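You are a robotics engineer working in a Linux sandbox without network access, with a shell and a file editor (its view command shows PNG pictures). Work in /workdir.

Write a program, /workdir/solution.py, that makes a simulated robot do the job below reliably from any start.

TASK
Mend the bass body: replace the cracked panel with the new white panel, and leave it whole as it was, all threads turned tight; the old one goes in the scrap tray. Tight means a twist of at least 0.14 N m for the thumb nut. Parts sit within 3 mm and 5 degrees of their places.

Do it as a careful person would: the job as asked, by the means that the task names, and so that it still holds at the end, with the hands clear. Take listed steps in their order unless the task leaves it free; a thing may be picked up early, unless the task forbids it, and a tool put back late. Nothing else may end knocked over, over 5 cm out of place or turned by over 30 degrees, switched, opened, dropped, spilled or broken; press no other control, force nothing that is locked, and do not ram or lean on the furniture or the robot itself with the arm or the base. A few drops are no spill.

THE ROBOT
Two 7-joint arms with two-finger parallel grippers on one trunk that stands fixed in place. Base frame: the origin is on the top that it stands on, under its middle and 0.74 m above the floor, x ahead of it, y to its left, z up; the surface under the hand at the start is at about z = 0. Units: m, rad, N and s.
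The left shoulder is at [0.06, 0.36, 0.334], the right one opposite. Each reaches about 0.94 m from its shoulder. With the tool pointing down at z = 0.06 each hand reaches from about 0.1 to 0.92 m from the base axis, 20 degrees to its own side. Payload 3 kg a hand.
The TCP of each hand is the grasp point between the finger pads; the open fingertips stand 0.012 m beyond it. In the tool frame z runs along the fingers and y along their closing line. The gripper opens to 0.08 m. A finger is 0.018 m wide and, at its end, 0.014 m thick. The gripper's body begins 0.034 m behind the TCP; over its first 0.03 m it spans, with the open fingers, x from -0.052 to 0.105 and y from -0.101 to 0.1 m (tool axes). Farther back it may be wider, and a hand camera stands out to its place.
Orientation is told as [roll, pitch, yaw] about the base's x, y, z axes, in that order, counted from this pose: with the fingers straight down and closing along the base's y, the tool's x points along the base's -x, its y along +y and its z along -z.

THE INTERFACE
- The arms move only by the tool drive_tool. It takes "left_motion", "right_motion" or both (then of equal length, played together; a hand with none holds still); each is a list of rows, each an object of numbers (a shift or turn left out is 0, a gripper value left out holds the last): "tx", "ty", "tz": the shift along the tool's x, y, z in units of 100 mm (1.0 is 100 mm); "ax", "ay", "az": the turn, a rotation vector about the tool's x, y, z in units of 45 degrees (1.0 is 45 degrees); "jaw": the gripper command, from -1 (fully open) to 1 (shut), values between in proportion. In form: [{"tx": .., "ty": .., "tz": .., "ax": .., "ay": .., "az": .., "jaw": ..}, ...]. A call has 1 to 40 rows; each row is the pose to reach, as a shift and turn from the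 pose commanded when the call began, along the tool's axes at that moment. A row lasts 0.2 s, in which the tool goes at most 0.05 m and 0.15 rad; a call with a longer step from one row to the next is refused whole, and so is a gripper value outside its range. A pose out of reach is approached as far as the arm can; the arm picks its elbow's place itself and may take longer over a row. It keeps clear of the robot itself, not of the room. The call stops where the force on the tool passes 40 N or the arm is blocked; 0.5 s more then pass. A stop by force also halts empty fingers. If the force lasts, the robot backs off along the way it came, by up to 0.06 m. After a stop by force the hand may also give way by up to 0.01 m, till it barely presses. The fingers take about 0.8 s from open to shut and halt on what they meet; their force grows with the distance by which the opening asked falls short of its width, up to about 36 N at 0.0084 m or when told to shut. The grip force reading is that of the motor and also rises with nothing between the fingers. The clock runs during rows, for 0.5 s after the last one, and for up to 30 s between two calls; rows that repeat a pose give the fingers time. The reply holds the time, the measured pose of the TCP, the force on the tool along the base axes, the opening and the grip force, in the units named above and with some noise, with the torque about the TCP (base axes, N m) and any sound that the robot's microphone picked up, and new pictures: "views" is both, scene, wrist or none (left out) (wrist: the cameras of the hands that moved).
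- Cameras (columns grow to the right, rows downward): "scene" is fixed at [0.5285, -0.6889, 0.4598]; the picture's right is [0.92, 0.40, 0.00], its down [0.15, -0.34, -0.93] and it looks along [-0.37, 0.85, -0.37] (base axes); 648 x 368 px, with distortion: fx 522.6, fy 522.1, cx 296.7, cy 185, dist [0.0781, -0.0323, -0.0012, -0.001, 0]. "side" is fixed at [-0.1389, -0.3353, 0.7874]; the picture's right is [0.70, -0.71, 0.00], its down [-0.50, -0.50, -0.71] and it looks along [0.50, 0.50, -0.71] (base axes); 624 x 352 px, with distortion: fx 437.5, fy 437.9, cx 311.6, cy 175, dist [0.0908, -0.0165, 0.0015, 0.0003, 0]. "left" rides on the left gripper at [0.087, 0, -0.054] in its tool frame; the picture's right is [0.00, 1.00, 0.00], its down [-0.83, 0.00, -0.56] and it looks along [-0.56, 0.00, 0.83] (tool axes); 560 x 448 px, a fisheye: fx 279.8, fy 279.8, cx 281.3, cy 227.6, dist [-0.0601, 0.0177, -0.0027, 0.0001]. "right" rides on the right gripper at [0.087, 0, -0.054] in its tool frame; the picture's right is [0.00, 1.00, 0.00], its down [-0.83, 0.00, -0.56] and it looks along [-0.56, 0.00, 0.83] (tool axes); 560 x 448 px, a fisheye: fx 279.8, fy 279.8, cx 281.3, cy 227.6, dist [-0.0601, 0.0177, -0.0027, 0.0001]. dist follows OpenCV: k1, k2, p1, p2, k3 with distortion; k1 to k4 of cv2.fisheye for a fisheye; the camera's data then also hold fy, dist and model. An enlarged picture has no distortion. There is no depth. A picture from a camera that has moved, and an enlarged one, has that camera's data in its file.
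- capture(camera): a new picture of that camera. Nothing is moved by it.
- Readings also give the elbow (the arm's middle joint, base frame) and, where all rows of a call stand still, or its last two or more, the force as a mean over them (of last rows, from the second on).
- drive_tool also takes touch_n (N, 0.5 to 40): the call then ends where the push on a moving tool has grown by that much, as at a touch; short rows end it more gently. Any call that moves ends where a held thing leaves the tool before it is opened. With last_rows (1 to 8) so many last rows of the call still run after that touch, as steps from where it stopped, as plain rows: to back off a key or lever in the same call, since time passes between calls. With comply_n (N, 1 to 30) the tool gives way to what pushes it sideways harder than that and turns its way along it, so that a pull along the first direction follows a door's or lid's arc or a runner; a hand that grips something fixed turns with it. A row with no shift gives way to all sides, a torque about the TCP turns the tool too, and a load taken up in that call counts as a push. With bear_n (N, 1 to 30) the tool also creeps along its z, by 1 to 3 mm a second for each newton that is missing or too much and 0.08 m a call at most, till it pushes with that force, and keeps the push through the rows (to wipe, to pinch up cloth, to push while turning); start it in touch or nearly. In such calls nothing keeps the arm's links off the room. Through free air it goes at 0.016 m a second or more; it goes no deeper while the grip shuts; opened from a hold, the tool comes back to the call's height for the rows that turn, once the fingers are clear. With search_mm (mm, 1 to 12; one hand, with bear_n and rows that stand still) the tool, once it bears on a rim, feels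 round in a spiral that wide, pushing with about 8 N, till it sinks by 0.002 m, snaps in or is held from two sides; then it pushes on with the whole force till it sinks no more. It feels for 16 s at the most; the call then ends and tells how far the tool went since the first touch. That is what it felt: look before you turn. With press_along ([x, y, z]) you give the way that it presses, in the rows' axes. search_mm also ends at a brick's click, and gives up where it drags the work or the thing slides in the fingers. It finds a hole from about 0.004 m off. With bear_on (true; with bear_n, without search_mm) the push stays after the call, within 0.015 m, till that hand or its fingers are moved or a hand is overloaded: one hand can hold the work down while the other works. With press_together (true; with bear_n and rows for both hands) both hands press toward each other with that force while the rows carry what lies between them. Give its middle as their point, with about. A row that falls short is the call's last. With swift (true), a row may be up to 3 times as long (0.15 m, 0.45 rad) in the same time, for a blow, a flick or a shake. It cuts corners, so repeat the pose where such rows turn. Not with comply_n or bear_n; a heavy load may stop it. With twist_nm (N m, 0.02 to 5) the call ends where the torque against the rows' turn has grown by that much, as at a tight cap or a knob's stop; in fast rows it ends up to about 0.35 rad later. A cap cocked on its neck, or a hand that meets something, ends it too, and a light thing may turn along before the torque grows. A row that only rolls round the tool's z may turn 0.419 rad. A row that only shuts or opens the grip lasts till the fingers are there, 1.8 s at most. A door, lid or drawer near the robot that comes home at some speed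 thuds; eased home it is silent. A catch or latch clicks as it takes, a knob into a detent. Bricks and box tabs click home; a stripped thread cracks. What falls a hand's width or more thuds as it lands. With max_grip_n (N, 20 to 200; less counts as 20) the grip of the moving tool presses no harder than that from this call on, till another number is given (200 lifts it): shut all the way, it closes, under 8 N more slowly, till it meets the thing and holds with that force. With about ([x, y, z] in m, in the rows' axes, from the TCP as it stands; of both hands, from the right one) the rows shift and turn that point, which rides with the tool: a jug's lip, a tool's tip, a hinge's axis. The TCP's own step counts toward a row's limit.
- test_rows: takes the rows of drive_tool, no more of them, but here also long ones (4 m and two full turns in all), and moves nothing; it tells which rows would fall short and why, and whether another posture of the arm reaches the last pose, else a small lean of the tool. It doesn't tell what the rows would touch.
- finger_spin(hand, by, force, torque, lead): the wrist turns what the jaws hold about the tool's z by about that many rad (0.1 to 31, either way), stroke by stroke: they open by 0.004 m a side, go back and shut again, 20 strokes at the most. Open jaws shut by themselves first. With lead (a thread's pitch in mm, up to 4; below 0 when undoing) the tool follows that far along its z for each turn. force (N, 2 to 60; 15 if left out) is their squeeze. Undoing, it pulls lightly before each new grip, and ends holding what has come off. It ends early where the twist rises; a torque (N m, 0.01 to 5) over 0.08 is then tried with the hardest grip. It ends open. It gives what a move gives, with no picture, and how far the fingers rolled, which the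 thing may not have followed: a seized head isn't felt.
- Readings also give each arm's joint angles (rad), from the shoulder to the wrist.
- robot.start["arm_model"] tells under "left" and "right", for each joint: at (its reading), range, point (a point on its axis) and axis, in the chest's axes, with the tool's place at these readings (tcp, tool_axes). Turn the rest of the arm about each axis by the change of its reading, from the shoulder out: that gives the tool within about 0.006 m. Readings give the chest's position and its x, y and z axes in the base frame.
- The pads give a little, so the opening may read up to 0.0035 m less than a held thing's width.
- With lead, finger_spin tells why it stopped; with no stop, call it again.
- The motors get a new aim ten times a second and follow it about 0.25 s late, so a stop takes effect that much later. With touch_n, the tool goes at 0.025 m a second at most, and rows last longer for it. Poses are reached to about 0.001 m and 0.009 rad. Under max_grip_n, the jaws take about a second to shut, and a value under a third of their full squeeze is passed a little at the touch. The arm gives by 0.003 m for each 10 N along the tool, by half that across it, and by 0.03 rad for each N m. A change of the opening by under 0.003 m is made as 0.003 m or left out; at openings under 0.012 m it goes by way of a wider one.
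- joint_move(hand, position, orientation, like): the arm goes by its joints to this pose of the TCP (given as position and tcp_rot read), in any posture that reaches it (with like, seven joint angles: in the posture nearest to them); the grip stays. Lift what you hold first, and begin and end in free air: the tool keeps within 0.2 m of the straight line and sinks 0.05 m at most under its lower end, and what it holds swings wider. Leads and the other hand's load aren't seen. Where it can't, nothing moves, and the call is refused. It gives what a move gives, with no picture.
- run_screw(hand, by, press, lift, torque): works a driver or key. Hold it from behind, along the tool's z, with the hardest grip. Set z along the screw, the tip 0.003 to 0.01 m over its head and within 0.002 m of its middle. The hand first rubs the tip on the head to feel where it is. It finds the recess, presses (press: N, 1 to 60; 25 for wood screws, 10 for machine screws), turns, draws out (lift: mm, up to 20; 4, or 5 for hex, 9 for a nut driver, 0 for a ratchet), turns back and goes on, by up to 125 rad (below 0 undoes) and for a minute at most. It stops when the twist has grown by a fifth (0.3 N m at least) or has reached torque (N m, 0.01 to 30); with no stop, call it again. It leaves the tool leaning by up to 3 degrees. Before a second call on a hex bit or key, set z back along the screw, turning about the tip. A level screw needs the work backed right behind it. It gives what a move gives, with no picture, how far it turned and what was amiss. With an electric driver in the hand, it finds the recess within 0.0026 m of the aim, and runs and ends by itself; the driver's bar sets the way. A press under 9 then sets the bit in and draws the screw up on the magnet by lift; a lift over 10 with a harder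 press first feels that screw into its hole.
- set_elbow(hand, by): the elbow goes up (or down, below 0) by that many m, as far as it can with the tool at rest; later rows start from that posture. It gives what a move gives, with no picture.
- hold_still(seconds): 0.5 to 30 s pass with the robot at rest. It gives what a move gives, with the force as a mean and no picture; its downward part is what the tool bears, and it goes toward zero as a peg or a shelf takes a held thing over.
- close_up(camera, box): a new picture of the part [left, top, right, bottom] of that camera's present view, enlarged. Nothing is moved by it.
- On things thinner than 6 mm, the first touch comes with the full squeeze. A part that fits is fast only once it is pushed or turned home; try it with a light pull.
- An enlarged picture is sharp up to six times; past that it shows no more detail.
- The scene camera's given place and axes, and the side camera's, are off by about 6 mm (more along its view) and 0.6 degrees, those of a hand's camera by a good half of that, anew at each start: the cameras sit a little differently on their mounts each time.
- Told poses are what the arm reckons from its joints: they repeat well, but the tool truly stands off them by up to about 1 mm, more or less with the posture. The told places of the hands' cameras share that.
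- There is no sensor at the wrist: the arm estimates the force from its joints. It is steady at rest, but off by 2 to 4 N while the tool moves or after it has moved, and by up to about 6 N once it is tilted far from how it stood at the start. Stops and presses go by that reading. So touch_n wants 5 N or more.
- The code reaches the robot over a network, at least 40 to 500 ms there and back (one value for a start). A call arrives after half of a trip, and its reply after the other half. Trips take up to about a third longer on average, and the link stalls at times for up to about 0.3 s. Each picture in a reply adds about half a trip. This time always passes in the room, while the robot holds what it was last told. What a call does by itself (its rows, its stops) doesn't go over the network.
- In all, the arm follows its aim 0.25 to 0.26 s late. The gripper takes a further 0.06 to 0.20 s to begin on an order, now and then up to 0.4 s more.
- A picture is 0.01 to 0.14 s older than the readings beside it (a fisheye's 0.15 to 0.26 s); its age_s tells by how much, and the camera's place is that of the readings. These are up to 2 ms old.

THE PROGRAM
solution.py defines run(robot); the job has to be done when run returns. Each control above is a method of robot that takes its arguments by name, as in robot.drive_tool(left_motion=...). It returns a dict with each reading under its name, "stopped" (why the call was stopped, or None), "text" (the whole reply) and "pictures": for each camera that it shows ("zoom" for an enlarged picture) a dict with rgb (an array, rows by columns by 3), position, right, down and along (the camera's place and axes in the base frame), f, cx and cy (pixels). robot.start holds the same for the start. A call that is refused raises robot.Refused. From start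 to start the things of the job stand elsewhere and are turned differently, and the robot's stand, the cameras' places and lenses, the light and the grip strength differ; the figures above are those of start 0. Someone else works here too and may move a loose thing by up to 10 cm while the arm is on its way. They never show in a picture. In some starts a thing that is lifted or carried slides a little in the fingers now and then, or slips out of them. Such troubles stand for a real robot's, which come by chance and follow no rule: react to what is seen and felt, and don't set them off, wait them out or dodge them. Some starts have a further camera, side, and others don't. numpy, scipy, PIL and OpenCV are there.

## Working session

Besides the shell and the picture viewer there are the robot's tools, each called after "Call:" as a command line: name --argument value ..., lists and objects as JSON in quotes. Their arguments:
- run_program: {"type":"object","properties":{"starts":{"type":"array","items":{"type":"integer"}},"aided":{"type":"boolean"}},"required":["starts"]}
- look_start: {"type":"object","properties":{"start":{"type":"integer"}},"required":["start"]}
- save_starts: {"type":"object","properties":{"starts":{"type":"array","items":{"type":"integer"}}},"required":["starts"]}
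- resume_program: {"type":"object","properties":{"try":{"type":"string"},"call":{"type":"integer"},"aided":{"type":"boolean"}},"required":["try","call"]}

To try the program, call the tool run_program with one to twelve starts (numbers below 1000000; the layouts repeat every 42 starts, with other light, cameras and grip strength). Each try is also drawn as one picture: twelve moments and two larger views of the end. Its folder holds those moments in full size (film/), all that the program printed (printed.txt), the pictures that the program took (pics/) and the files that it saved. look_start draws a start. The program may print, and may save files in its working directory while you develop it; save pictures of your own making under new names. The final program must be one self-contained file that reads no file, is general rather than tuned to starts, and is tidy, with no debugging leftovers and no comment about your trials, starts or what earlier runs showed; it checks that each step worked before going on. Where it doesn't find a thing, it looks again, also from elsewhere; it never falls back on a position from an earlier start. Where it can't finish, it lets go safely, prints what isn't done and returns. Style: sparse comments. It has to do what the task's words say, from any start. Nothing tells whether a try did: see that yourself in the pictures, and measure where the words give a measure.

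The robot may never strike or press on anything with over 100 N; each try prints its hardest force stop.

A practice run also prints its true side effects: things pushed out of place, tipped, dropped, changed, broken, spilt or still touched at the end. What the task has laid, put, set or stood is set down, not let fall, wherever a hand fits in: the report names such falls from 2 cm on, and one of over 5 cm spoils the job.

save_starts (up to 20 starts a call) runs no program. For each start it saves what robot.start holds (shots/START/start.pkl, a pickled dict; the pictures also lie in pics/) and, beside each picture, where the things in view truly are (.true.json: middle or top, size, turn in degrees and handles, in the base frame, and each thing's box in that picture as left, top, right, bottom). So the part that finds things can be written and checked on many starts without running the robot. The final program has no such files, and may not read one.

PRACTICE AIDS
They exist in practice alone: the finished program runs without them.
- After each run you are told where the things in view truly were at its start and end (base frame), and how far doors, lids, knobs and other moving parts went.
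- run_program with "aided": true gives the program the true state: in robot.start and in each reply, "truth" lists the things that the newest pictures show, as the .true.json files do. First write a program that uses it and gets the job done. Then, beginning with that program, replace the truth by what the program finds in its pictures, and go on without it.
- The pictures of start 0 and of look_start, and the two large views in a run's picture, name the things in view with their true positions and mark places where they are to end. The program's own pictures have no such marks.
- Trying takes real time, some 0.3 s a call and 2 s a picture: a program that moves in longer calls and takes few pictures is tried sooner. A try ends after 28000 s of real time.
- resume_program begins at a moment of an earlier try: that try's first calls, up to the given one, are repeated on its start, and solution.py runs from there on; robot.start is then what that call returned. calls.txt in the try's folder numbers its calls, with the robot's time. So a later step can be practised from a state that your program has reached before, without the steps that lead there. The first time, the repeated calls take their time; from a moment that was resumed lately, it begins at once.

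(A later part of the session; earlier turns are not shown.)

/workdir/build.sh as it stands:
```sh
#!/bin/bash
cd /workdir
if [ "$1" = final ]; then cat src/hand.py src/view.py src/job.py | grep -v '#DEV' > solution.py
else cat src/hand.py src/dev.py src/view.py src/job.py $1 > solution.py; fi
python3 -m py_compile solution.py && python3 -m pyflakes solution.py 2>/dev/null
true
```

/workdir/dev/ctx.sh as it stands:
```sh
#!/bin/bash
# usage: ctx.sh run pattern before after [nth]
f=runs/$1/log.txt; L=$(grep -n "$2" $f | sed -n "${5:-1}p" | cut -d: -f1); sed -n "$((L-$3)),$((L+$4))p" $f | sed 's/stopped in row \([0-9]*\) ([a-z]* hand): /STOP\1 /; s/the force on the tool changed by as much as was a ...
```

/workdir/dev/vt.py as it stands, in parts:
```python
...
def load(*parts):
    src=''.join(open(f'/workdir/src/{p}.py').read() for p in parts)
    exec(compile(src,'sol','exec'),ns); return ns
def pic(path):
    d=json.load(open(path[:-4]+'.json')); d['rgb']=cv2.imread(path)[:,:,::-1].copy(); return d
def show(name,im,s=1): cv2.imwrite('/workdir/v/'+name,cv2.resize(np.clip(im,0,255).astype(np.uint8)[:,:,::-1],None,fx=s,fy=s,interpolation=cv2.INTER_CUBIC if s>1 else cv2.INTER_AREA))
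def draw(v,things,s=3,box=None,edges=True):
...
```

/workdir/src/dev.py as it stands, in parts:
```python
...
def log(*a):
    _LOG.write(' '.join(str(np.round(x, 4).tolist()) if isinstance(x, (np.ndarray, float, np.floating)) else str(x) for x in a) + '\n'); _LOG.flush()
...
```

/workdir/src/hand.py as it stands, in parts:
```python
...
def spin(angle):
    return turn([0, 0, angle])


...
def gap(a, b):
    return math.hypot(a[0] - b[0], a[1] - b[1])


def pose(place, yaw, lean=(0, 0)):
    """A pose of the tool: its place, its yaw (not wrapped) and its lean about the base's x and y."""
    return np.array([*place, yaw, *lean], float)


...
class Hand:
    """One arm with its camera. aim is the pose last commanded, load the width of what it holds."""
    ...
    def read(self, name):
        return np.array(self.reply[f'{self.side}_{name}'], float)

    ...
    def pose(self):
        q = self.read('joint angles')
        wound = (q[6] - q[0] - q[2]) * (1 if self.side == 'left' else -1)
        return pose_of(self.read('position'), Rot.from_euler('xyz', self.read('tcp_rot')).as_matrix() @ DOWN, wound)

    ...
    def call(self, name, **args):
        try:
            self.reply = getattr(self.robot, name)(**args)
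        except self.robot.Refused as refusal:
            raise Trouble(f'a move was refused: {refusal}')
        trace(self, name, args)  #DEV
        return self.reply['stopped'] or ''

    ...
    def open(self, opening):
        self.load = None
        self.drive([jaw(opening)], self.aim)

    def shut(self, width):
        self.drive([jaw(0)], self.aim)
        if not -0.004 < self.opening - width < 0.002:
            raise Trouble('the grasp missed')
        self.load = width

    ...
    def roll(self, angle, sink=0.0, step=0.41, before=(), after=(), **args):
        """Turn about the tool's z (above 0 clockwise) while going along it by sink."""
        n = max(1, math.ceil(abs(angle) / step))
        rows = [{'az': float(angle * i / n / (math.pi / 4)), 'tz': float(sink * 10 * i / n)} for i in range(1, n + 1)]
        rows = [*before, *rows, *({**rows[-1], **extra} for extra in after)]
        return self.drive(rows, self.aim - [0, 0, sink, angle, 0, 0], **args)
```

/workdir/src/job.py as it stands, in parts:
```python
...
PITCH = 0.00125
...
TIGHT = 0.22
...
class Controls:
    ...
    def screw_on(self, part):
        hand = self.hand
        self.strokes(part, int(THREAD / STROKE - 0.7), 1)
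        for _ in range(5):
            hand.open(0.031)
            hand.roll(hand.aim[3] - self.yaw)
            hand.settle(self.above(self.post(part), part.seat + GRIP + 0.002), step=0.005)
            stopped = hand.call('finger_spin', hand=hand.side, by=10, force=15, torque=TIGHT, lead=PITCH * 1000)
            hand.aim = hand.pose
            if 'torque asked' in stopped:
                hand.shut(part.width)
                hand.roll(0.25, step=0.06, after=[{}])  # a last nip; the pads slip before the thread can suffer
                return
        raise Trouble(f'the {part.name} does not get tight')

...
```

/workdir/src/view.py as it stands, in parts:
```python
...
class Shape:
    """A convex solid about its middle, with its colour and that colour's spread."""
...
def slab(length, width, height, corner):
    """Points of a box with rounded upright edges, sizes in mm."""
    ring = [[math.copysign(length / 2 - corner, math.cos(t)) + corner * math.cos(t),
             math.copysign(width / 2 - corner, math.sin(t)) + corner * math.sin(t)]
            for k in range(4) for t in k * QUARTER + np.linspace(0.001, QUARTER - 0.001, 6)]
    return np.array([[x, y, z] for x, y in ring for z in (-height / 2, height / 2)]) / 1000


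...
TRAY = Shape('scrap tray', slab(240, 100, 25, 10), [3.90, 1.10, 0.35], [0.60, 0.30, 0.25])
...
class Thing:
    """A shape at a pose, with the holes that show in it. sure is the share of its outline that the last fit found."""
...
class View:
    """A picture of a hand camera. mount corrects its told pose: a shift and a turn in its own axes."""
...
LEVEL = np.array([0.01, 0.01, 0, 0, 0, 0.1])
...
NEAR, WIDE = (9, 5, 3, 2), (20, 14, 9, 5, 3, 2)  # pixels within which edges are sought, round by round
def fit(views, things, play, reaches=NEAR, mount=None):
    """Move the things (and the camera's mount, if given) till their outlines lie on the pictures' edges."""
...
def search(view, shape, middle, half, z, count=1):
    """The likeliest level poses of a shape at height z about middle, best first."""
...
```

```bash
cd /workdir && W=330 dev/ctx.sh 028_start38 "TROUBLE back" 2 5; W=330 dev/ctx.sh 028_start28 "TROUBLE back" 1 0; for s in 29 28 11 38; do echo == $s; sed -n '/MOUNT/,$p' runs/028_start$s/log.txt | grep "SEE \(cand\|found\|take\|held\|tray\|laid\|mounted\)" | sed 's/, /,/g; s/ sw [-0-9.]*//' | cut -c1-150; done
```

```text
SEE on post switch tip [0.2033,-0.1356,0.0663] yaw 0.0 tilt 0 sure 0.88 sw -0.19 err [-0.7,-0.6,0.3] true yaw -90.0 tilt 0
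 #418 t996.1 l [0.204,-0.1233,0.3141] [-1.585,-0.003,0.002] F [0.3,0.0,-0.7] Mz -0.17 op 0.0258 0.0 ['left hand out of reach,approached as far as the arm can: row 6 (row 6: the arm would meet the other arm; short by 0.011 m and 0.0 rad)'] 
TROUBLE back_off the left hand cannot reach there
 #419 t997.5 l [0.2038,-0.1232,0.314] [-1.585,-0.002,0.004] F [0.7,0.1,-0.3] Mz -0.15 op 0.0296 0.0 
 #420 t999.0 l [0.2035,-0.124,0.3347] [-1.585,0.005,-0.0] F [1.0,-0.3,0.0] Mz -0.12 op 0.0296 0.2 
 #421 t1000.0 l [0.2034,-0.1235,0.3603] [-1.585,0.0,0.0] F [1.0,0.4,-0.3] Mz -0.12 op 0.0296 0.1 
 #402 t975.9 l [0.2554,-0.2193,0.3285] [-1.581,0.0,0.0] F [1.2,-1.0,-0.4] Mz 0.07 op 0.0258 0.0 ['left hand out of reach,approached as far as the arm can: row 7 (row 7: the arm would meet the other arm; short by 0.031 m and 0.0 rad)'] 
TROUBLE back_off the left hand cannot reach there
== 29
SEE cand scrap tray [0.3245,0.2554,0.0125] yaw 82.4 tilt 0 sure 0.61 err [1.5,-0.6,-0.5] true yaw -98.0 tilt 0
SEE cand scrap tray [0.3132,0.1642,0.0125] yaw 82.5 tilt 0 sure 0.29 err [-9.8,-91.8,-0.5] true yaw -98.0 tilt 0
SEE found scrap tray [0.3245,0.2554,0.0125] yaw 82.4 tilt 0 sure 0.61 err [1.5,-0.6,-0.5] true yaw -98.0 tilt 0
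SEE take cracked panel [0.2042,-0.0626,0.048] yaw 89.9 tilt 0 sure 0.99 err [0.2,0.4,0.0] true yaw -90.0 tilt 0
SEE take cracked panel [0.2041,-0.0628,0.048] yaw 89.9 tilt 0 sure 0.98 err [0.1,0.2,0.0] true yaw -90.0 tilt 0
SEE held cracked panel [0.3246,0.2552,0.0492] yaw 82.8 tilt 0 sure 0.94 err [-0.4,0.2,0.2] true yaw -97.0 tilt 0
SEE tray scrap tray [0.324,0.2534,0.0125] yaw 82.6 tilt 0 sure 0.4 err [1.0,-2.6,-0.5] true yaw -98.0 tilt 0
SEE laid cracked panel [0.3247,0.2558,0.0074] yaw 82.3 tilt 0 sure 1.0 err [-0.3,-0.2,-0.6] true yaw -98.0 tilt 0
SEE cand white panel [0.1713,0.2415,0.0102] yaw 83.8 tilt 0 sure 1.0 err [-0.7,0.5,-1.8] true yaw -96.0 tilt 0
SEE found white panel [0.1713,0.2415,0.0102] yaw 83.8 tilt 0 sure 1.0 err [-0.7,0.5,-1.8] true yaw -96.0 tilt 0
SEE take white panel [0.1723,0.2409,0.0118] yaw 83.8 tilt 0 sure 1.0 err [0.3,-0.1,-0.2] true yaw -96.0 tilt 0
SEE take white panel [0.1724,0.2409,0.0117] yaw 83.7 tilt 0 sure 1.0 err [0.4,-0.1,-0.3] true yaw -96.0 tilt 0
SEE held white panel [0.2037,-0.0631,0.0872] yaw 89.4 tilt 0 sure 1.0 err [-0.3,-0.1,0.2] true yaw -91.0 tilt 0
SEE mounted white panel [0.2035,-0.0621,0.0481] yaw 89.9 tilt 0 sure 0.98 err [-0.5,0.9,0.1] true yaw -90.0 tilt 0
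== 28
SEE cand scrap tray [0.3164,0.1289,0.0125] yaw 89.6 tilt 0 sure 0.8 err [0.4,-2.1,-0.5] true yaw -90.0 tilt 0
SEE found scrap tray [0.3164,0.1289,0.0125] yaw 89.6 tilt 0 sure 0.8 err [0.4,-2.1,-0.5] true yaw -90.0 tilt 0
SEE take cracked panel [0.2548,-0.1626,0.048] yaw 89.7 tilt 0 sure 1.0 err [-0.2,-0.6,0.0] true yaw -90.0 tilt 0
SEE take cracked panel [0.2547,-0.1626,0.048] yaw 89.7 tilt 0 sure 0.98 err [-0.3,-0.6,0.0] true yaw -90.0 tilt 0
SEE held cracked panel [0.3167,0.1285,0.0514] yaw 89.7 tilt 0 sure 0.93 err [0.7,-0.5,1.4] true yaw -90.0 tilt 0
SEE tray scrap tray [0.316,0.1289,0.0125] yaw 89.6 tilt 0 sure 0.82 err [0.0,-2.1,-0.5] true yaw -90.0 tilt 0
SEE laid cracked panel [0.317,0.1296,0.0087] yaw 89.6 tilt 0 sure 1.0 err [1.0,-0.4,0.7] true yaw -90.0 tilt 0
SEE cand white panel [0.2237,0.1252,0.0121] yaw 90.0 tilt 0 sure 1.0 err [0.7,0.2,0.1] true yaw -90.0 tilt 0
SEE found white panel [0.2237,0.1252,0.0121] yaw 90.0 tilt 0 sure 1.0 err [0.7,0.2,0.1] true yaw -90.0 tilt 0
SEE take white panel [0.2234,0.1246,0.0129] yaw 89.9 tilt 0 sure 1.0 err [0.4,-0.4,0.9] true yaw -90.0 tilt 0
SEE take white panel [0.2233,0.1245,0.013] yaw 89.9 tilt 1 sure 1.0 err [0.3,-0.5,1.0] true yaw -90.0 tilt 0
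SEE held white panel [0.2543,-0.1631,0.0865] yaw 90.1 tilt 0 sure 0.94 err [0.3,-1.1,0.5] true yaw -90.0 tilt 1
SEE mounted white panel [0.2551,-0.1623,0.0485] yaw 89.7 tilt 0 sure 0.98 err [0.1,-0.3,0.5] true yaw -90.0 tilt 0
== 11
SEE cand scrap tray [0.3142,0.2817,0.0125] yaw 91.4 tilt 0 sure 0.78 err [0.2,-2.3,-0.5] true yaw -89.0 tilt 0
SEE cand scrap tray [0.3164,0.191,0.0125] yaw 91.4 tilt 0 sure 0.62 err [2.4,-93.0,-0.5] true yaw -89.0 tilt 0
SEE found scrap tray [0.3142,0.2817,0.0125] yaw 91.4 tilt 0 sure 0.78 err [0.2,-2.3,-0.5] true yaw -89.0 tilt 0
SEE take cracked panel [0.2542,-0.0132,0.048] yaw 90.0 tilt 0 sure 0.98 err [0.2,-0.2,0.0] true yaw -90.0 tilt 0
SEE take cracked panel [0.2542,-0.0134,0.048] yaw 90.0 tilt 0 sure 0.98 err [0.2,-0.4,0.0] true yaw -90.0 tilt 0
SEE held cracked panel [0.3135,0.2815,0.049] yaw 91.5 tilt 0 sure 0.97 err [-0.5,-0.5,0.0] true yaw -89.0 tilt 0
SEE tray scrap tray [0.3136,0.2825,0.0125] yaw 91.7 tilt 0 sure 0.72 err [-0.4,-1.5,-0.5] true yaw -89.0 tilt 0
SEE laid cracked panel [0.3173,0.2824,0.008] yaw 91.6 tilt 0 sure 1.0 err [-0.7,-0.6,-0.0] true yaw -89.0 tilt 0
SEE cand white panel [0.2234,0.2744,0.0103] yaw 90.1 tilt 0 sure 1.0 err [0.4,-0.6,-1.7] true yaw -90.0 tilt 0
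SEE found white panel [0.2234,0.2744,0.0103] yaw 90.1 tilt 0 sure 1.0 err [0.4,-0.6,-1.7] true yaw -90.0 tilt 0
SEE take white panel [0.2229,0.2744,0.0118] yaw 90.1 tilt 0 sure 1.0 err [-0.1,-0.6,-0.2] true yaw -90.0 tilt 0
SEE take white panel [0.2229,0.2742,0.0122] yaw 90.1 tilt 0 sure 1.0 err [-0.1,-0.8,0.2] true yaw -90.0 tilt 0
SEE held white panel [0.2543,-0.0139,0.086] yaw 90.3 tilt 0 sure 0.97 err [-0.7,-0.9,0.0] true yaw -90.0 tilt 0
SEE mounted white panel [0.2543,-0.0133,0.0481] yaw 89.8 tilt 1 sure 0.99 err [-0.7,-0.3,0.1] true yaw -90.0 tilt 0
== 38
SEE cand scrap tray [0.342,0.24,0.0125] yaw 87.2 tilt 0 sure 0.67 err [1.0,-1.0,-0.5] true yaw -93.0 tilt 0
SEE cand scrap tray [0.3373,0.1478,0.0125] yaw 87.1 tilt 0 sure 0.43 err [-3.7,-93.2,-0.5] true yaw -93.0 tilt 0
SEE found scrap tray [0.342,0.24,0.0125] yaw 87.2 tilt 0 sure 0.67 err [1.0,-1.0,-0.5] true yaw -93.0 tilt 0
SEE take cracked panel [0.2045,-0.0626,0.048] yaw 89.7 tilt 0 sure 0.99 err [0.5,0.4,0.0] true yaw -90.0 tilt 0
SEE take cracked panel [0.2043,-0.0628,0.048] yaw 89.7 tilt 0 sure 0.99 err [0.3,0.2,0.0] true yaw -90.0 tilt 0
SEE held cracked panel [0.3412,0.2414,0.05] yaw 87.6 tilt 0 sure 0.91 err [0.2,0.4,-0.0] true yaw -92.0 tilt 0
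SEE tray scrap tray [0.3413,0.2401,0.0125] yaw 87.5 tilt 0 sure 0.5 err [0.3,-0.9,-0.5] true yaw -93.0 tilt 0
SEE laid cracked panel [0.3414,0.2398,0.0083] yaw 87.1 tilt 0 sure 1.0 err [-0.6,-0.2,0.3] true yaw -93.0 tilt 0
SEE cand white panel [0.1729,0.2249,0.0113] yaw 89.8 tilt 0 sure 1.0 err [-0.1,-0.1,-0.7] true yaw -90.0 tilt 0
SEE found white panel [0.1729,0.2249,0.0113] yaw 89.8 tilt 0 sure 1.0 err [-0.1,-0.1,-0.7] true yaw -90.0 tilt 0
SEE take white panel [0.1732,0.2247,0.0121] yaw 89.8 tilt 0 sure 1.0 err [0.2,-0.3,0.1] true yaw -90.0 tilt 0
SEE take white panel [0.1731,0.2245,0.0124] yaw 89.8 tilt 0 sure 1.0 err [0.1,-0.5,0.4] true yaw -90.0 tilt 0
SEE held white panel [0.204,-0.0636,0.0837] yaw 89.7 tilt 2 sure 0.98 err [0.0,-0.6,-0.3] true yaw -90.0 tilt 2
SEE mounted white panel [0.2046,-0.0636,0.0483] yaw 89.3 tilt 0 sure 0.99 err [-0.4,-0.6,0.3] true yaw -91.0 tilt 0
```

```bash
cd /workdir && cat dev/vt.py; ls runs/028_start29/pics | head -150 | tr '\n' ' '; grep -n "wrist" runs/028_start29/log.txt | sed -n '45,62p' | cut -c1-110
```

```text
import json,glob,re,sys,pickle
import numpy as np, cv2
ns={}
def load(*parts):
    src=''.join(open(f'/workdir/src/{p}.py').read() for p in parts)
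    exec(compile(src,'sol','exec'),ns); return ns
def pic(path):
    d=json.load(open(path[:-4]+'.json')); d['rgb']=cv2.imread(path)[:,:,::-1].copy(); return d
def show(name,im,s=1): cv2.imwrite('/workdir/v/'+name,cv2.resize(np.clip(im,0,255).astype(np.uint8)[:,:,::-1],None,fx=s,fy=s,interpolation=cv2.INTER_CUBIC if s>1 else cv2.INTER_AREA))
def draw(v,things,s=3,box=None,edges=True):
    im=cv2.resize(np.clip(v.rgb,0,255).astype(np.uint8),None,fx=s,fy=s,interpolation=cv2.INTER_CUBIC)
    allp=[]
    for t in things:
        _,px,_=v.outline(t); allp.append(px)
        for p in px: cv2.circle(im,tuple(np.int32(((p+.5)*s-.5)*16)),14,(255,0,255),-1,cv2.LINE_AA,4)
        if edges:
            for p in v.edges(t,2)[1]: cv2.circle(im,tuple(np.int32(((p+.5)*s-.5)*16)),14,(0,255,0),-1,cv2.LINE_AA,4)
    if box is not None:
        c=v.project(things[0].place); x,y=np.clip(c-box,0,np.array(v.rgb.shape[1::-1])-2*box).astype(int); im=im[y*s:(y+2*box)*s,x*s:(x+2*box)*s]
    return im
def start_truth(s):
    T={}
    for f in glob.glob(f'/workdir/shots/{s%42}/pics/*.true.json'):
        for t in json.load(open(f))['things']:
            if 'centre' in t: T[t['name']]=t
    P=np.array(T['bass body']['centre'])+[-.095,.077,.01]
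    return T,P
000_left.json 000_left.png 000_right.json 000_right.png 000_scene.json 000_scene.png 000_side.json 000_side.png 005_left.json 005_left.png 007_left.json 007_left.png 010_left.json 010_left.png 012_left.json 012_left.png 015_left.json 015_left.png 018_left.json 018_left.png 019_left.json 019_left.png 031_left.json 031_left.png 033_left.json 033_left.png 034_left.json 034_left.png 046_left.json 046_left.png 048_left.json 048_left.png 049_left.json 049_left.png 062_left.json 062_left.png 063_left.json 063_left.png 064_left.json 064_left.png 076_left.json 076_left.png 078_left.json 078_left.png 079_left.json 079_left.png 122_left.json 122_left.png 123_left.json 123_left.png 125_left.json 125_left.png 164_left.json 164_left.png 165_left.json 165_left.png 166_left.json 166_left.png 171_left.json 171_left.png 172_left.json 172_left.png 209_left.json 209_left.png 214_right.json 214_right.png 216_right.json 216_right.png 218_right.json 218_right.png 220_right.json 220_right.png 224_right.json 224_right.png 226_right.json 226_right.png 229_right.json 229_right.png 230_right.json 230_right.png 235_right.json 235_right.png 240_right.json 240_right.png 243_right.json 243_right.png 244_right.json 244_right.png 259_right.json 259_right.png 260_right.json 260_right.png 266_right.json 266_right.png 270_right.json 270_right.png 271_right.json 271_right.png 274_left.json 274_left.png 276_left.json 276_left.png 277_left.json 277_left.png 318_left.json 318_left.png 319_left.json 319_left.png 320_left.json 320_left.png 321_left.json 321_left.png 322_left.json 322_left.png 362_left.json 362_left.png 363_left.json 363_left.png 364_left.json 364_left.png 365_left.json 365_left.png 366_left.json 366_left.png 406_left.json 406_left.png 407_left.json 407_left.png 408_left.json 408_left.png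 409_left.json 409_left.png 410_left.json 410_left.png 421_left.json 421_left.png 422_left.json 422_left.png 423_left.json 423_left.png 424_left.json 424_left.png 425_left.json 425_left.png 437_left.json 437_left.png 438_left.json 438_left.png 439_left.json 439_left.png 272:  #229 t472.2 r [0.2037, -0.1347, 0.1628] [1.571, -0.002, -0.0] F [1.8, -0.2, -0.5] Mz 0.16 op 0.0526 0.0 
276:  #232 t483.6 l [0.2037, -0.0311, 0.1194] [-1.578, 0.0, 0.0] F [0.4, 0.8, 1.0] Mz -0.02 op 0.0332 0.0 wris
278:  #233 t485.2 l [0.2792, -0.0364, 0.1193] [-1.578, 0.0, 0.002] F [1.3, 0.7, 0.5] Mz 0.03 op 0.0332 0.0 wri
279:  #234 t486.9 l [0.2793, 0.0505, 0.1199] [-1.578, 0.0, 0.002] F [0.9, 1.4, -0.4] Mz 0.05 op 0.0332 0.0 wri
314:  #267 t589.5 l [0.2042, 0.0097, 0.0676] [-2.747, 0.008, -0.001] F [-0.5, 0.5, 0.4] Mz -0.11 op 0.0334 0.1
319:  #272 t598.2 l [0.2034, -0.0308, 0.1202] [-1.585, -0.002, 0.003] F [0.3, 1.5, 1.0] Mz 0.06 op 0.0334 0.1 
321:  #273 t599.7 l [0.2046, 0.0215, 0.1199] [-1.578, 0.0, 0.002] F [0.0, -0.6, 1.0] Mz 0.02 op 0.0334 0.0 wri
323:  #274 t601.5 l [0.2025, -0.0784, 0.1196] [-1.578, 0.0, 0.002] F [0.7, 1.1, 1.4] Mz -0.06 op 0.0334 0.1 wr
325:  #275 t603.1 l [0.2788, -0.073, 0.1199] [-1.578, 0.0, 0.002] F [0.2, 0.0, 0.9] Mz 0.13 op 0.0334 0.1 wris
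326:  #276 t604.8 l [0.2794, 0.0136, 0.1203] [-1.578, 0.0, 0.002] F [-0.5, 0.0, 0.7] Mz -0.07 op 0.0334 0.1 wr
360:  #308 t701.8 l [0.2033, -0.0382, 0.0677] [-3.117, -0.0, 0.002] F [0.3, -0.1, 0.7] Mz 0.12 op 0.0334 0.0 1
365:  #313 t711.1 l [0.2034, -0.0785, 0.1195] [-1.583, -0.002, 0.0] F [0.5, 0.2, 0.1] Mz 0.02 op 0.0334 0.0 wr
367:  #314 t712.6 l [0.203, -0.0265, 0.1202] [-1.575, 0.002, 0.003] F [0.7, -0.4, 0.6] Mz -0.1 op 0.0334 0.1 w
369:  #315 t714.3 l [0.2019, -0.1258, 0.1195] [-1.575, 0.002, 0.003] F [-0.2, 1.1, 0.6] Mz 0.11 op 0.0334 0.1 
371:  #316 t715.9 l [0.2793, -0.1112, 0.1206] [-1.578, 0.0, 0.0] F [1.2, 0.5, 1.0] Mz -0.05 op 0.0334 0.2 wris
372:  #317 t717.6 l [0.2794, -0.0248, 0.1201] [-1.578, 0.0, 0.0] F [0.1, 0.3, 0.9] Mz -0.13 op 0.0334 0.0 wris
406:  #349 t841.7 l [0.2031, -0.0861, 0.0666] [-3.128, 0.0, -0.002] F [-0.2, 0.6, 0.5] Mz -0.01 op 0.0332 0.0 
411:  #354 t850.8 l [0.2025, -0.1266, 0.1199] [-1.58, 0.0, 0.005] F [0.6, 0.5, -0.3] Mz -0.06 op 0.0334 0.0 wr
```

```bash
cd /workdir && cat > dev/tr1.py <<'EOF'
import sys; sys.path.insert(0,'dev')
from vt import *
S=load('hand','view'); globals().update(S)
mount=np.array([3.1352, 0.451, -2.2051, -2.6505, 5.4705, -5.0306])/1000
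vs=[View(pic(f'runs/028_start29/pics/{n}_right.png'),mount,True) for n in ('224','226','235')]
t=Thing(TRAY,[0.323,0.256,0.0125],spin(math.radians(82)))
t=fit(vs[:2],[t],LEVEL,WIDE)[0]; print(t.place,t.sure)
show('m.png',np.hstack([draw(v,[t],2) for v in vs[:2]]))
EOF
python3 dev/tr1.py
```

```text
[0.3244489  0.25540698 0.0125    ] 0.6112759643916914
```

View /workdir/v/m.png

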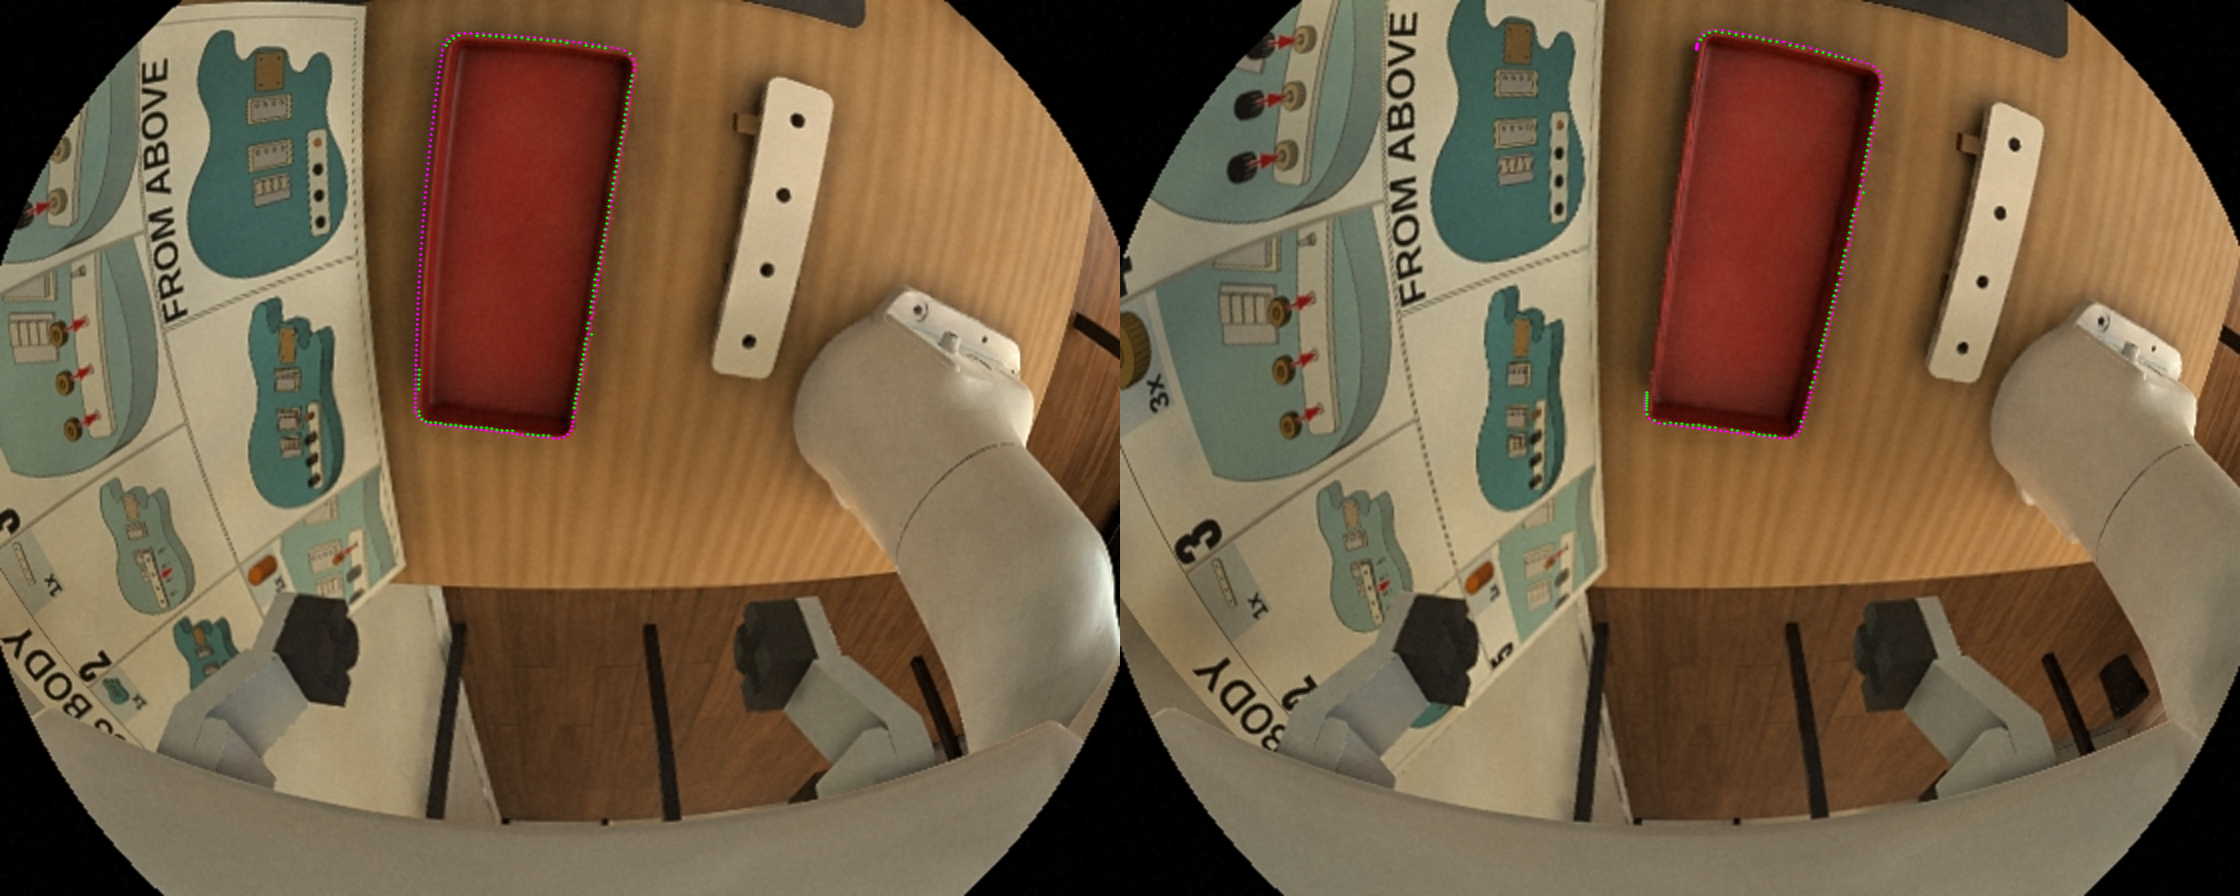

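```bash
cd /workdir && cat > dev/tr2.py <<'EOF'
import sys,os; sys.path.insert(0,'dev')
from vt import *
S=load('hand','view'); globals().update(S)
cases=[]
for s in (29,28,11,38):
    L=open(f'runs/028_start{s}/log.txt').read()
    m=np.array(eval(re.findall(r'MOUNT (\[.*?\])',L)[1]))/1000
    x=re.search(r'SEE found scrap tray (\[.*?\]) yaw ([-\d.]+)',L)
    fs=sorted(glob.glob(f'runs/028_start{s}/pics/*_right.png'))[5:7]
    cases.append(([View(pic(f),m,True) for f in fs],eval(x.group(1)),math.radians(float(x.group(2)))))
for L,W,H,C in [(240,100,25,10),(238,98,25,10),(238,97,25,10),(237,96,25,10),(236,96,25,10),(236,97,25,10),(235,95,25,10),(234,96,25,10),(236,96,25,8),(240,100,21,10)]:
    sh=Shape('scrap tray',slab(L,W,H,C),TRAY.colour,TRAY.spread)
    out=[fit(vs,[Thing(sh,[p[0],p[1],H/2000],spin(y))],LEVEL,WIDE)[0] for vs,p,y in cases]
    print(L,W,H,C,[(round(float(t.sure),2),round(float(t.swell),2)) for t in out],[np.round(t.place[:2]*1000,1).tolist() for t in out])
EOF
python3 dev/tr2.py
```

```text
240 100 25 10 [(0.61, -0.83), (0.81, -0.08), (0.78, -0.14), (0.67, -1.19)] [[324.5, 255.4], [316.4, 128.9], [314.2, 281.7], [342.0, 240.0]]
238 98 25 10 [(0.81, -0.5), (0.78, 0.71), (0.8, 0.65), (0.85, -0.39)] [[323.7, 255.1], [316.4, 128.8], [314.1, 281.6], [342.0, 239.8]]
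238 97 25 10 [(0.82, -0.23), (0.71, 1.13), (0.74, 1.04), (0.89, -0.07)] [[323.7, 255.3], [316.4, 128.2], [314.1, 281.0], [341.9, 239.8]]
237 96 25 10 [(0.84, 0.15), (0.8, 0.29), (0.57, 0.44), (0.91, 0.28)] [[323.7, 255.3], [317.9, 129.8], [313.9, 282.5], [341.8, 239.8]]
236 96 25 10 [(0.84, 0.24), (0.81, 0.29), (0.59, 0.5), (0.91, 0.45)] [[323.6, 255.1], [318.0, 130.3], [313.9, 282.8], [341.9, 239.7]]
236 97 25 10 [(0.75, -0.17), (0.71, 1.13), (0.74, 1.02), (0.87, 0.04)] [[323.6, 254.6], [316.5, 129.2], [314.1, 282.1], [342.0, 240.0]]
235 95 25 10 [(0.85, 0.61), (0.86, 0.68), (0.62, 0.67), (0.9, 0.82)] [[323.7, 255.1], [317.9, 130.4], [313.8, 282.9], [341.9, 239.6]]
234 96 25 10 [(0.89, 0.16), (0.81, 0.31), (0.64, 1.14), (0.89, 0.3)] [[323.9, 256.7], [318.0, 131.2], [313.9, 282.7], [341.9, 241.2]]
236 96 25 8 [(0.84, 0.24), (0.83, 0.29), (0.61, 0.61), (0.91, 0.45)] [[323.7, 255.1], [317.9, 130.3], [313.9, 282.8], [341.9, 239.7]]
240 100 21 10 [(0.76, -0.71), (0.82, 0.53), (0.8, 0.38), (0.72, -0.67)] [[324.0, 257.7], [316.3, 130.2], [314.1, 283.3], [341.8, 241.7]]
```

```bash
cd /workdir && cat > src/t7.py <<'EOF'


def run(robot):
    hand = Hand(robot, 'left')
    def still(tag):
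        out = []
        for _ in range(3):
            hand.call('hold_still', seconds=1.0)
            out.append((float(hand.read('moment')[2]), round(hand.pose[3], 4)))
        nut = min((t for t in hand.reply['truth'] if t['name'] == 'thumb nut'), key=lambda t: gap(t['centre'], hand.pose)) if 'truth' in hand.reply else {}
        print(tag, out, hand.opening, nut.get('yaw'), nut.get('centre'))
    still('begin')
    print(hand.reply['text'])
    for k in range(3):
        hand.shut(0.0206)
        still('shut')
        hand.roll(0.25, step=0.06, after=[{}])
        still('nip')
        hand.open(0.031)
        still('open')
    hand.shut(0.0206)
    for k in range(8):
        hand.roll(-0.1, step=0.05, after=[{}])
        still('undo')
EOF
./build.sh src/t7.py
```

```text
(no output)
```

Call:
resume_program --try "runs/028_start29" --call 267 --aided true

```text
start 29: the program ran to its end; ended at 697 s after 72 calls; force stops 0; side effects: gb nut1 is still touched; picture: runs/029_start29/film.png
truly, at the start (base frame, m): white panel middle [0.172, 0.241, 0.012], turned -96.0 degrees; thumb nut middle [0.204, 0.009, 0.056], turned -90.0 degrees; dome knob middle [0.204, 0.009, 0.071], turned -90.0 degrees; thumb nut middle [0.204, -0.039, 0.056], turned -90.0 degrees; dome knob middle [0.204, -0.039, 0.071], turned -90.0 degrees; thumb nut middle [0.204, -0.087, 0.056], turned -90.0 degrees; dome knob middle [0.204, -0.087, 0.071], turned -90.0 degrees; switch tip middle [0.204, -0.135, 0.067], turned -90.0 degrees; cracked panel middle [0.204, -0.063, 0.048], turned -90.0 degrees; scrap tray top [0.323, 0.256, 0.004], turned -98.0 degrees; leaflet middle [0.514, 0.306, 0.133], turned -92.0 degrees; bass body middle [0.299, -0.14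, 0.038], turned -90.0 degrees; scrap tray middle [0.323, 0.256, 0.013], turned -98.0 degrees
truly, at the end (base frame, m): white panel middle [0.203, -0.062, 0.048], turned -90.0 degrees; thumb nut middle [0.204, 0.01, 0.056], turned 131.0 degrees; dome knob middle [0.33, 0.05, 0.053], turned -90.0 degrees; thumb nut middle [0.279, 0.015, 0.048], turned 127.0 degrees; dome knob middle [0.329, 0.014, 0.053], turned -90.0 degrees; thumb nut middle [0.28, -0.023, 0.048], turned 129.0 degrees; dome knob middle [0.329, -0.022, 0.053], turned -90.0 degrees; switch tip middle [0.377, 0.021, 0.054], turned -90.0 degrees; cracked panel middle [0.325, 0.256, 0.008], turned -98.0 degrees; scrap tray top [0.323, 0.256, 0.004], turned -98.0 degrees; bass body middle [0.299, -0.139, 0.038], turned -90.0 degrees; scrap tray middle [0.323, 0.256, 0.013], turned -98.0 degrees; patch plug middle [0.241, -0.571, 0.007], turned 132.0 degrees; leaflet middle [0.514, 0.306, 0.133], turned -92.0 degrees; patch plug middle [0.199, -0.571, 0.007], turned 8.0 degrees
.002, 0.0]
right_ft_force: [2.1, 0.6, -1.0]
right_mean force: [2.06, 0.63, -0.89]
right_moment: [-0.1, 0.37, 0.02]
right_opening: 0.0526
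right_finger_force: 0.1
right_joint angles: [-1.014, -0.567, 0.628, 2.445, 0.349, 1.192, -0.597]
right_elbow: [0.0409, -0.2381, 0.6361]
chest position: [0.0, 0.0001, 0.3341]
chest axes: [[1.0, 0.0, 0.0], [0.0, 1.0, 0.0], [0.0, 0.0, 1.0]]
shut [(-0.02, np.float64(-2.746)), (-0.02, np.float64(-2.744)), (0.09, np.float64(-2.747))] 0.0202 98.0 [0.204, 0.01, 0.056]
nip [(0.08, np.float64(-2.991)), (-0.08, np.float64(-2.991)), (0.07, np.float64(-2.991))] 0.0203 88.0 [0.204, 0.01, 0.056]
open [(-0.13, np.float64(-3.0)), (-0.14, np.float64(-3.0)), (-0.14, np.float64(-3.0))] 0.0313 88.0 [0.204, 0.01, 0.056]
shut [(0.01, np.float64(-2.998)), (-0.07, np.float64(-2.997)), (0.0, np.float64(-2.997))] 0.0203 88.0 [0.204, 0.01, 0.056]
nip [(-0.19, np.float64(-3.2532)), (-0.25, np.float64(-3.2552)), (-0.25, np.float64(-3.2552))] 0.0206 88.0 [0.204, 0.01, 0.056]
open [(-0.2, np.float64(-3.2552)), (-0.21, np.float64(-3.2552)), (-0.2, np.float64(-3.2552))] 0.0306 88.0 [0.204, 0.01, 0.056]
shut [(-0.32, np.float64(-3.2552)), (-0.2, np.float64(-3.2572)), (-0.25, np.float64(-3.2572))] 0.0206 88.0 [0.204, 0.01, 0.056]
nip [(0.16, np.float64(-3.4962)), (0.11, np.float64(-3.4982)), (0.03, np.float64(-3.4982))] 0.0199 88.0 [0.204, 0.01, 0.056]
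open [(0.05, np.float64(-3.4982)), (0.02, np.float64(-3.4982)), (0.04, np.float64(-3.4982))] 0.031 88.0 [0.204, 0.01, 0.056]
undo [(-0.05, np.float64(-3.4052)), (0.03, np.float64(-3.4052)), (-0.06, np.float64(-3.4032))] 0.0202 90.0 [0.204, 0.01, 0.056]
undo [(-0.16, np.float64(-3.3072)), (-0.07, np.float64(-3.3062)), (-0.08, np.float64(-3.3062))] 0.02 95.0 [0.204, 0.01, 0.056]
undo [(-0.08, np.float64(-3.2042)), (-0.06, np.float64(-3.2042)), (-0.07, np.float64(-3.2042))] 0.02 101.0 [0.204, 0.01, 0.056]
undo [(-0.14, np.float64(-3.107)), (-0.15, np.float64(-3.105)), (-0.13, np.float64(-3.105))] 0.02 107.0 [0.204, 0.01, 0.056]
undo [(-0.01, np.float64(-2.998)), (-0.04, np.float64(-2.998)), (-0.05, np.float64(-2.999))] 0.02 113.0 [0.204, 0.01, 0.056]
undo [(-0.01, np.float64(-2.903)), (-0.01, np.float64(-2.903)), (0.01, np.float64(-2.903))] 0.02 119.0 [0.204, 0.01, 0.056]
undo [(0.01, np.float64(-2.801)), (-0.02, np.float64(-2.801)), (0.0, np.float64(-2.801))] 0.02 125.0 [0.204, 0.01, 0.056]
undo [(0.05, np.float64(-2.707)), (0.03, np.float64(-2.707)), (0.04, np.float64(-2.707))] 0.02 131.0 [0.204, 0.01, 0.056]
```

```bash
cd /workdir && cat > src/t7.py <<'EOF'


def run(robot):
    hand = Hand(robot, 'left')
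    def nut():
        hand.call('hold_still', seconds=0.5)
        n = min((t for t in hand.reply['truth'] if t['name'] == 'thumb nut'), key=lambda t: gap(t['centre'], hand.pose))
        return n['yaw']
    def confirm(by):
        t = hand.reply['time_s']
        s = hand.call('finger_spin', hand='left', by=by, force=15, torque=TIGHT, lead=PITCH * 1000)
        txt = [l[:200] for l in hand.reply['text'].splitlines() if 'roll' in l]
        hand.aim = hand.pose
        print('confirm', repr(s[:40]), txt[:1], round(hand.reply['time_s'] - t, 1), nut(), round(hand.pose[3], 2), round(hand.pose[2], 4))
    for k in range(4):
        hand.shut(0.0206)
        hand.roll(0.25, step=0.06, after=[{}])
        hand.load = None
        print('nip', nut())
        confirm(0.6)
        hand.roll(-0.9)
    hand.shut(0.0206)
    hand.roll(-1.5, step=0.1, after=[{}])
    hand.load = None
    print('undone', nut())
    for k in range(4):
        confirm(0.6)
EOF
./build.sh src/t7.py
```

```text
(no output)
```

Call:
resume_program --try "runs/028_start29" --call 267 --aided true

```text
start 29: the program ran to its end; ended at 698 s after 35 calls; force stops 0; side effects: none; picture: runs/030_start29/film.png
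truly, at the start (base frame, m): white panel middle [0.172, 0.241, 0.012], turned -96.0 degrees; thumb nut middle [0.204, 0.009, 0.056], turned -90.0 degrees; dome knob middle [0.204, 0.009, 0.071], turned -90.0 degrees; thumb nut middle [0.204, -0.039, 0.056], turned -90.0 degrees; dome knob middle [0.204, -0.039, 0.071], turned -90.0 degrees; thumb nut middle [0.204, -0.087, 0.056], turned -90.0 degrees; dome knob middle [0.204, -0.087, 0.071], turned -90.0 degrees; switch tip middle [0.204, -0.135, 0.067], turned -90.0 degrees; cracked panel middle [0.204, -0.063, 0.048], turned -90.0 degrees; scrap tray top [0.323, 0.256, 0.004], turned -98.0 degrees; leaflet middle [0.514, 0.306, 0.133], turned -92.0 degrees; bass body middle [0.299, -0.14, 0.038], turned -90.0 degrees; scrap tray middle [0.323, 0.256, 0.013], turned -98.0 degrees
truly, at the end (base frame, m): white panel middle [0.203, -0.062, 0.048], turned -90.0 degrees; thumb nut middle [0.204, 0.01, 0.056], turned 98.0 degrees; dome knob middle [0.33, 0.051, 0.053], turned -90.0 degrees; thumb nut middle [0.279, 0.015, 0.048], turned 127.0 degrees; dome knob middle [0.33, 0.014, 0.053], turned -90.0 degrees; thumb nut middle [0.28, -0.022, 0.048], turned 129.0 degrees; dome knob middle [0.329, -0.022, 0.053], turned -90.0 degrees; switch tip middle [0.377, 0.021, 0.054], turned -90.0 degrees; cracked panel middle [0.325, 0.256, 0.008], turned -98.0 degrees; scrap tray top [0.323, 0.256, 0.004], turned -98.0 degrees; bass body middle [0.299, -0.139, 0.038], turned -90.0 degrees; scrap tray middle [0.323, 0.256, 0.013], turned -98.0 degrees; patch plug middle [0.241, -0.571, 0.007], turned 132.0 degrees; leaflet middle [0.514, 0.306, 0.133], turned -92.0 degrees; patch plug middle [0.199, -0.571, 0.007],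 turned 8.0 degrees
nip 88.0
confirm '' ['fingers rolled: 0.593'] 6.1 88.0 -3.6 0.068
nip 88.0
confirm '' ['fingers rolled: 0.593'] 5.5 88.0 -3.56 0.0679
nip 87.0
confirm '' ['fingers rolled: 0.593'] 6.2 87.0 -3.51 0.0679
nip 87.0
confirm 'the twist at the wrist rose to the torqu' ['fingers rolled: 0.017'] 11.0 87.0 -2.95 0.0677
undone 145.0
confirm '' ['fingers rolled: 0.593'] 5.5 113.0 -1.15 0.0672
confirm 'the twist at the wrist rose to the torqu' ['fingers rolled: 0.175'] 12.4 99.0 -1.48 0.0671
confirm '' ['fingers rolled: 0.593'] 13.6 98.0 -2.09 0.0671
confirm '' ['fingers rolled: 0.593'] 13.6 98.0 -2.72 0.067
```

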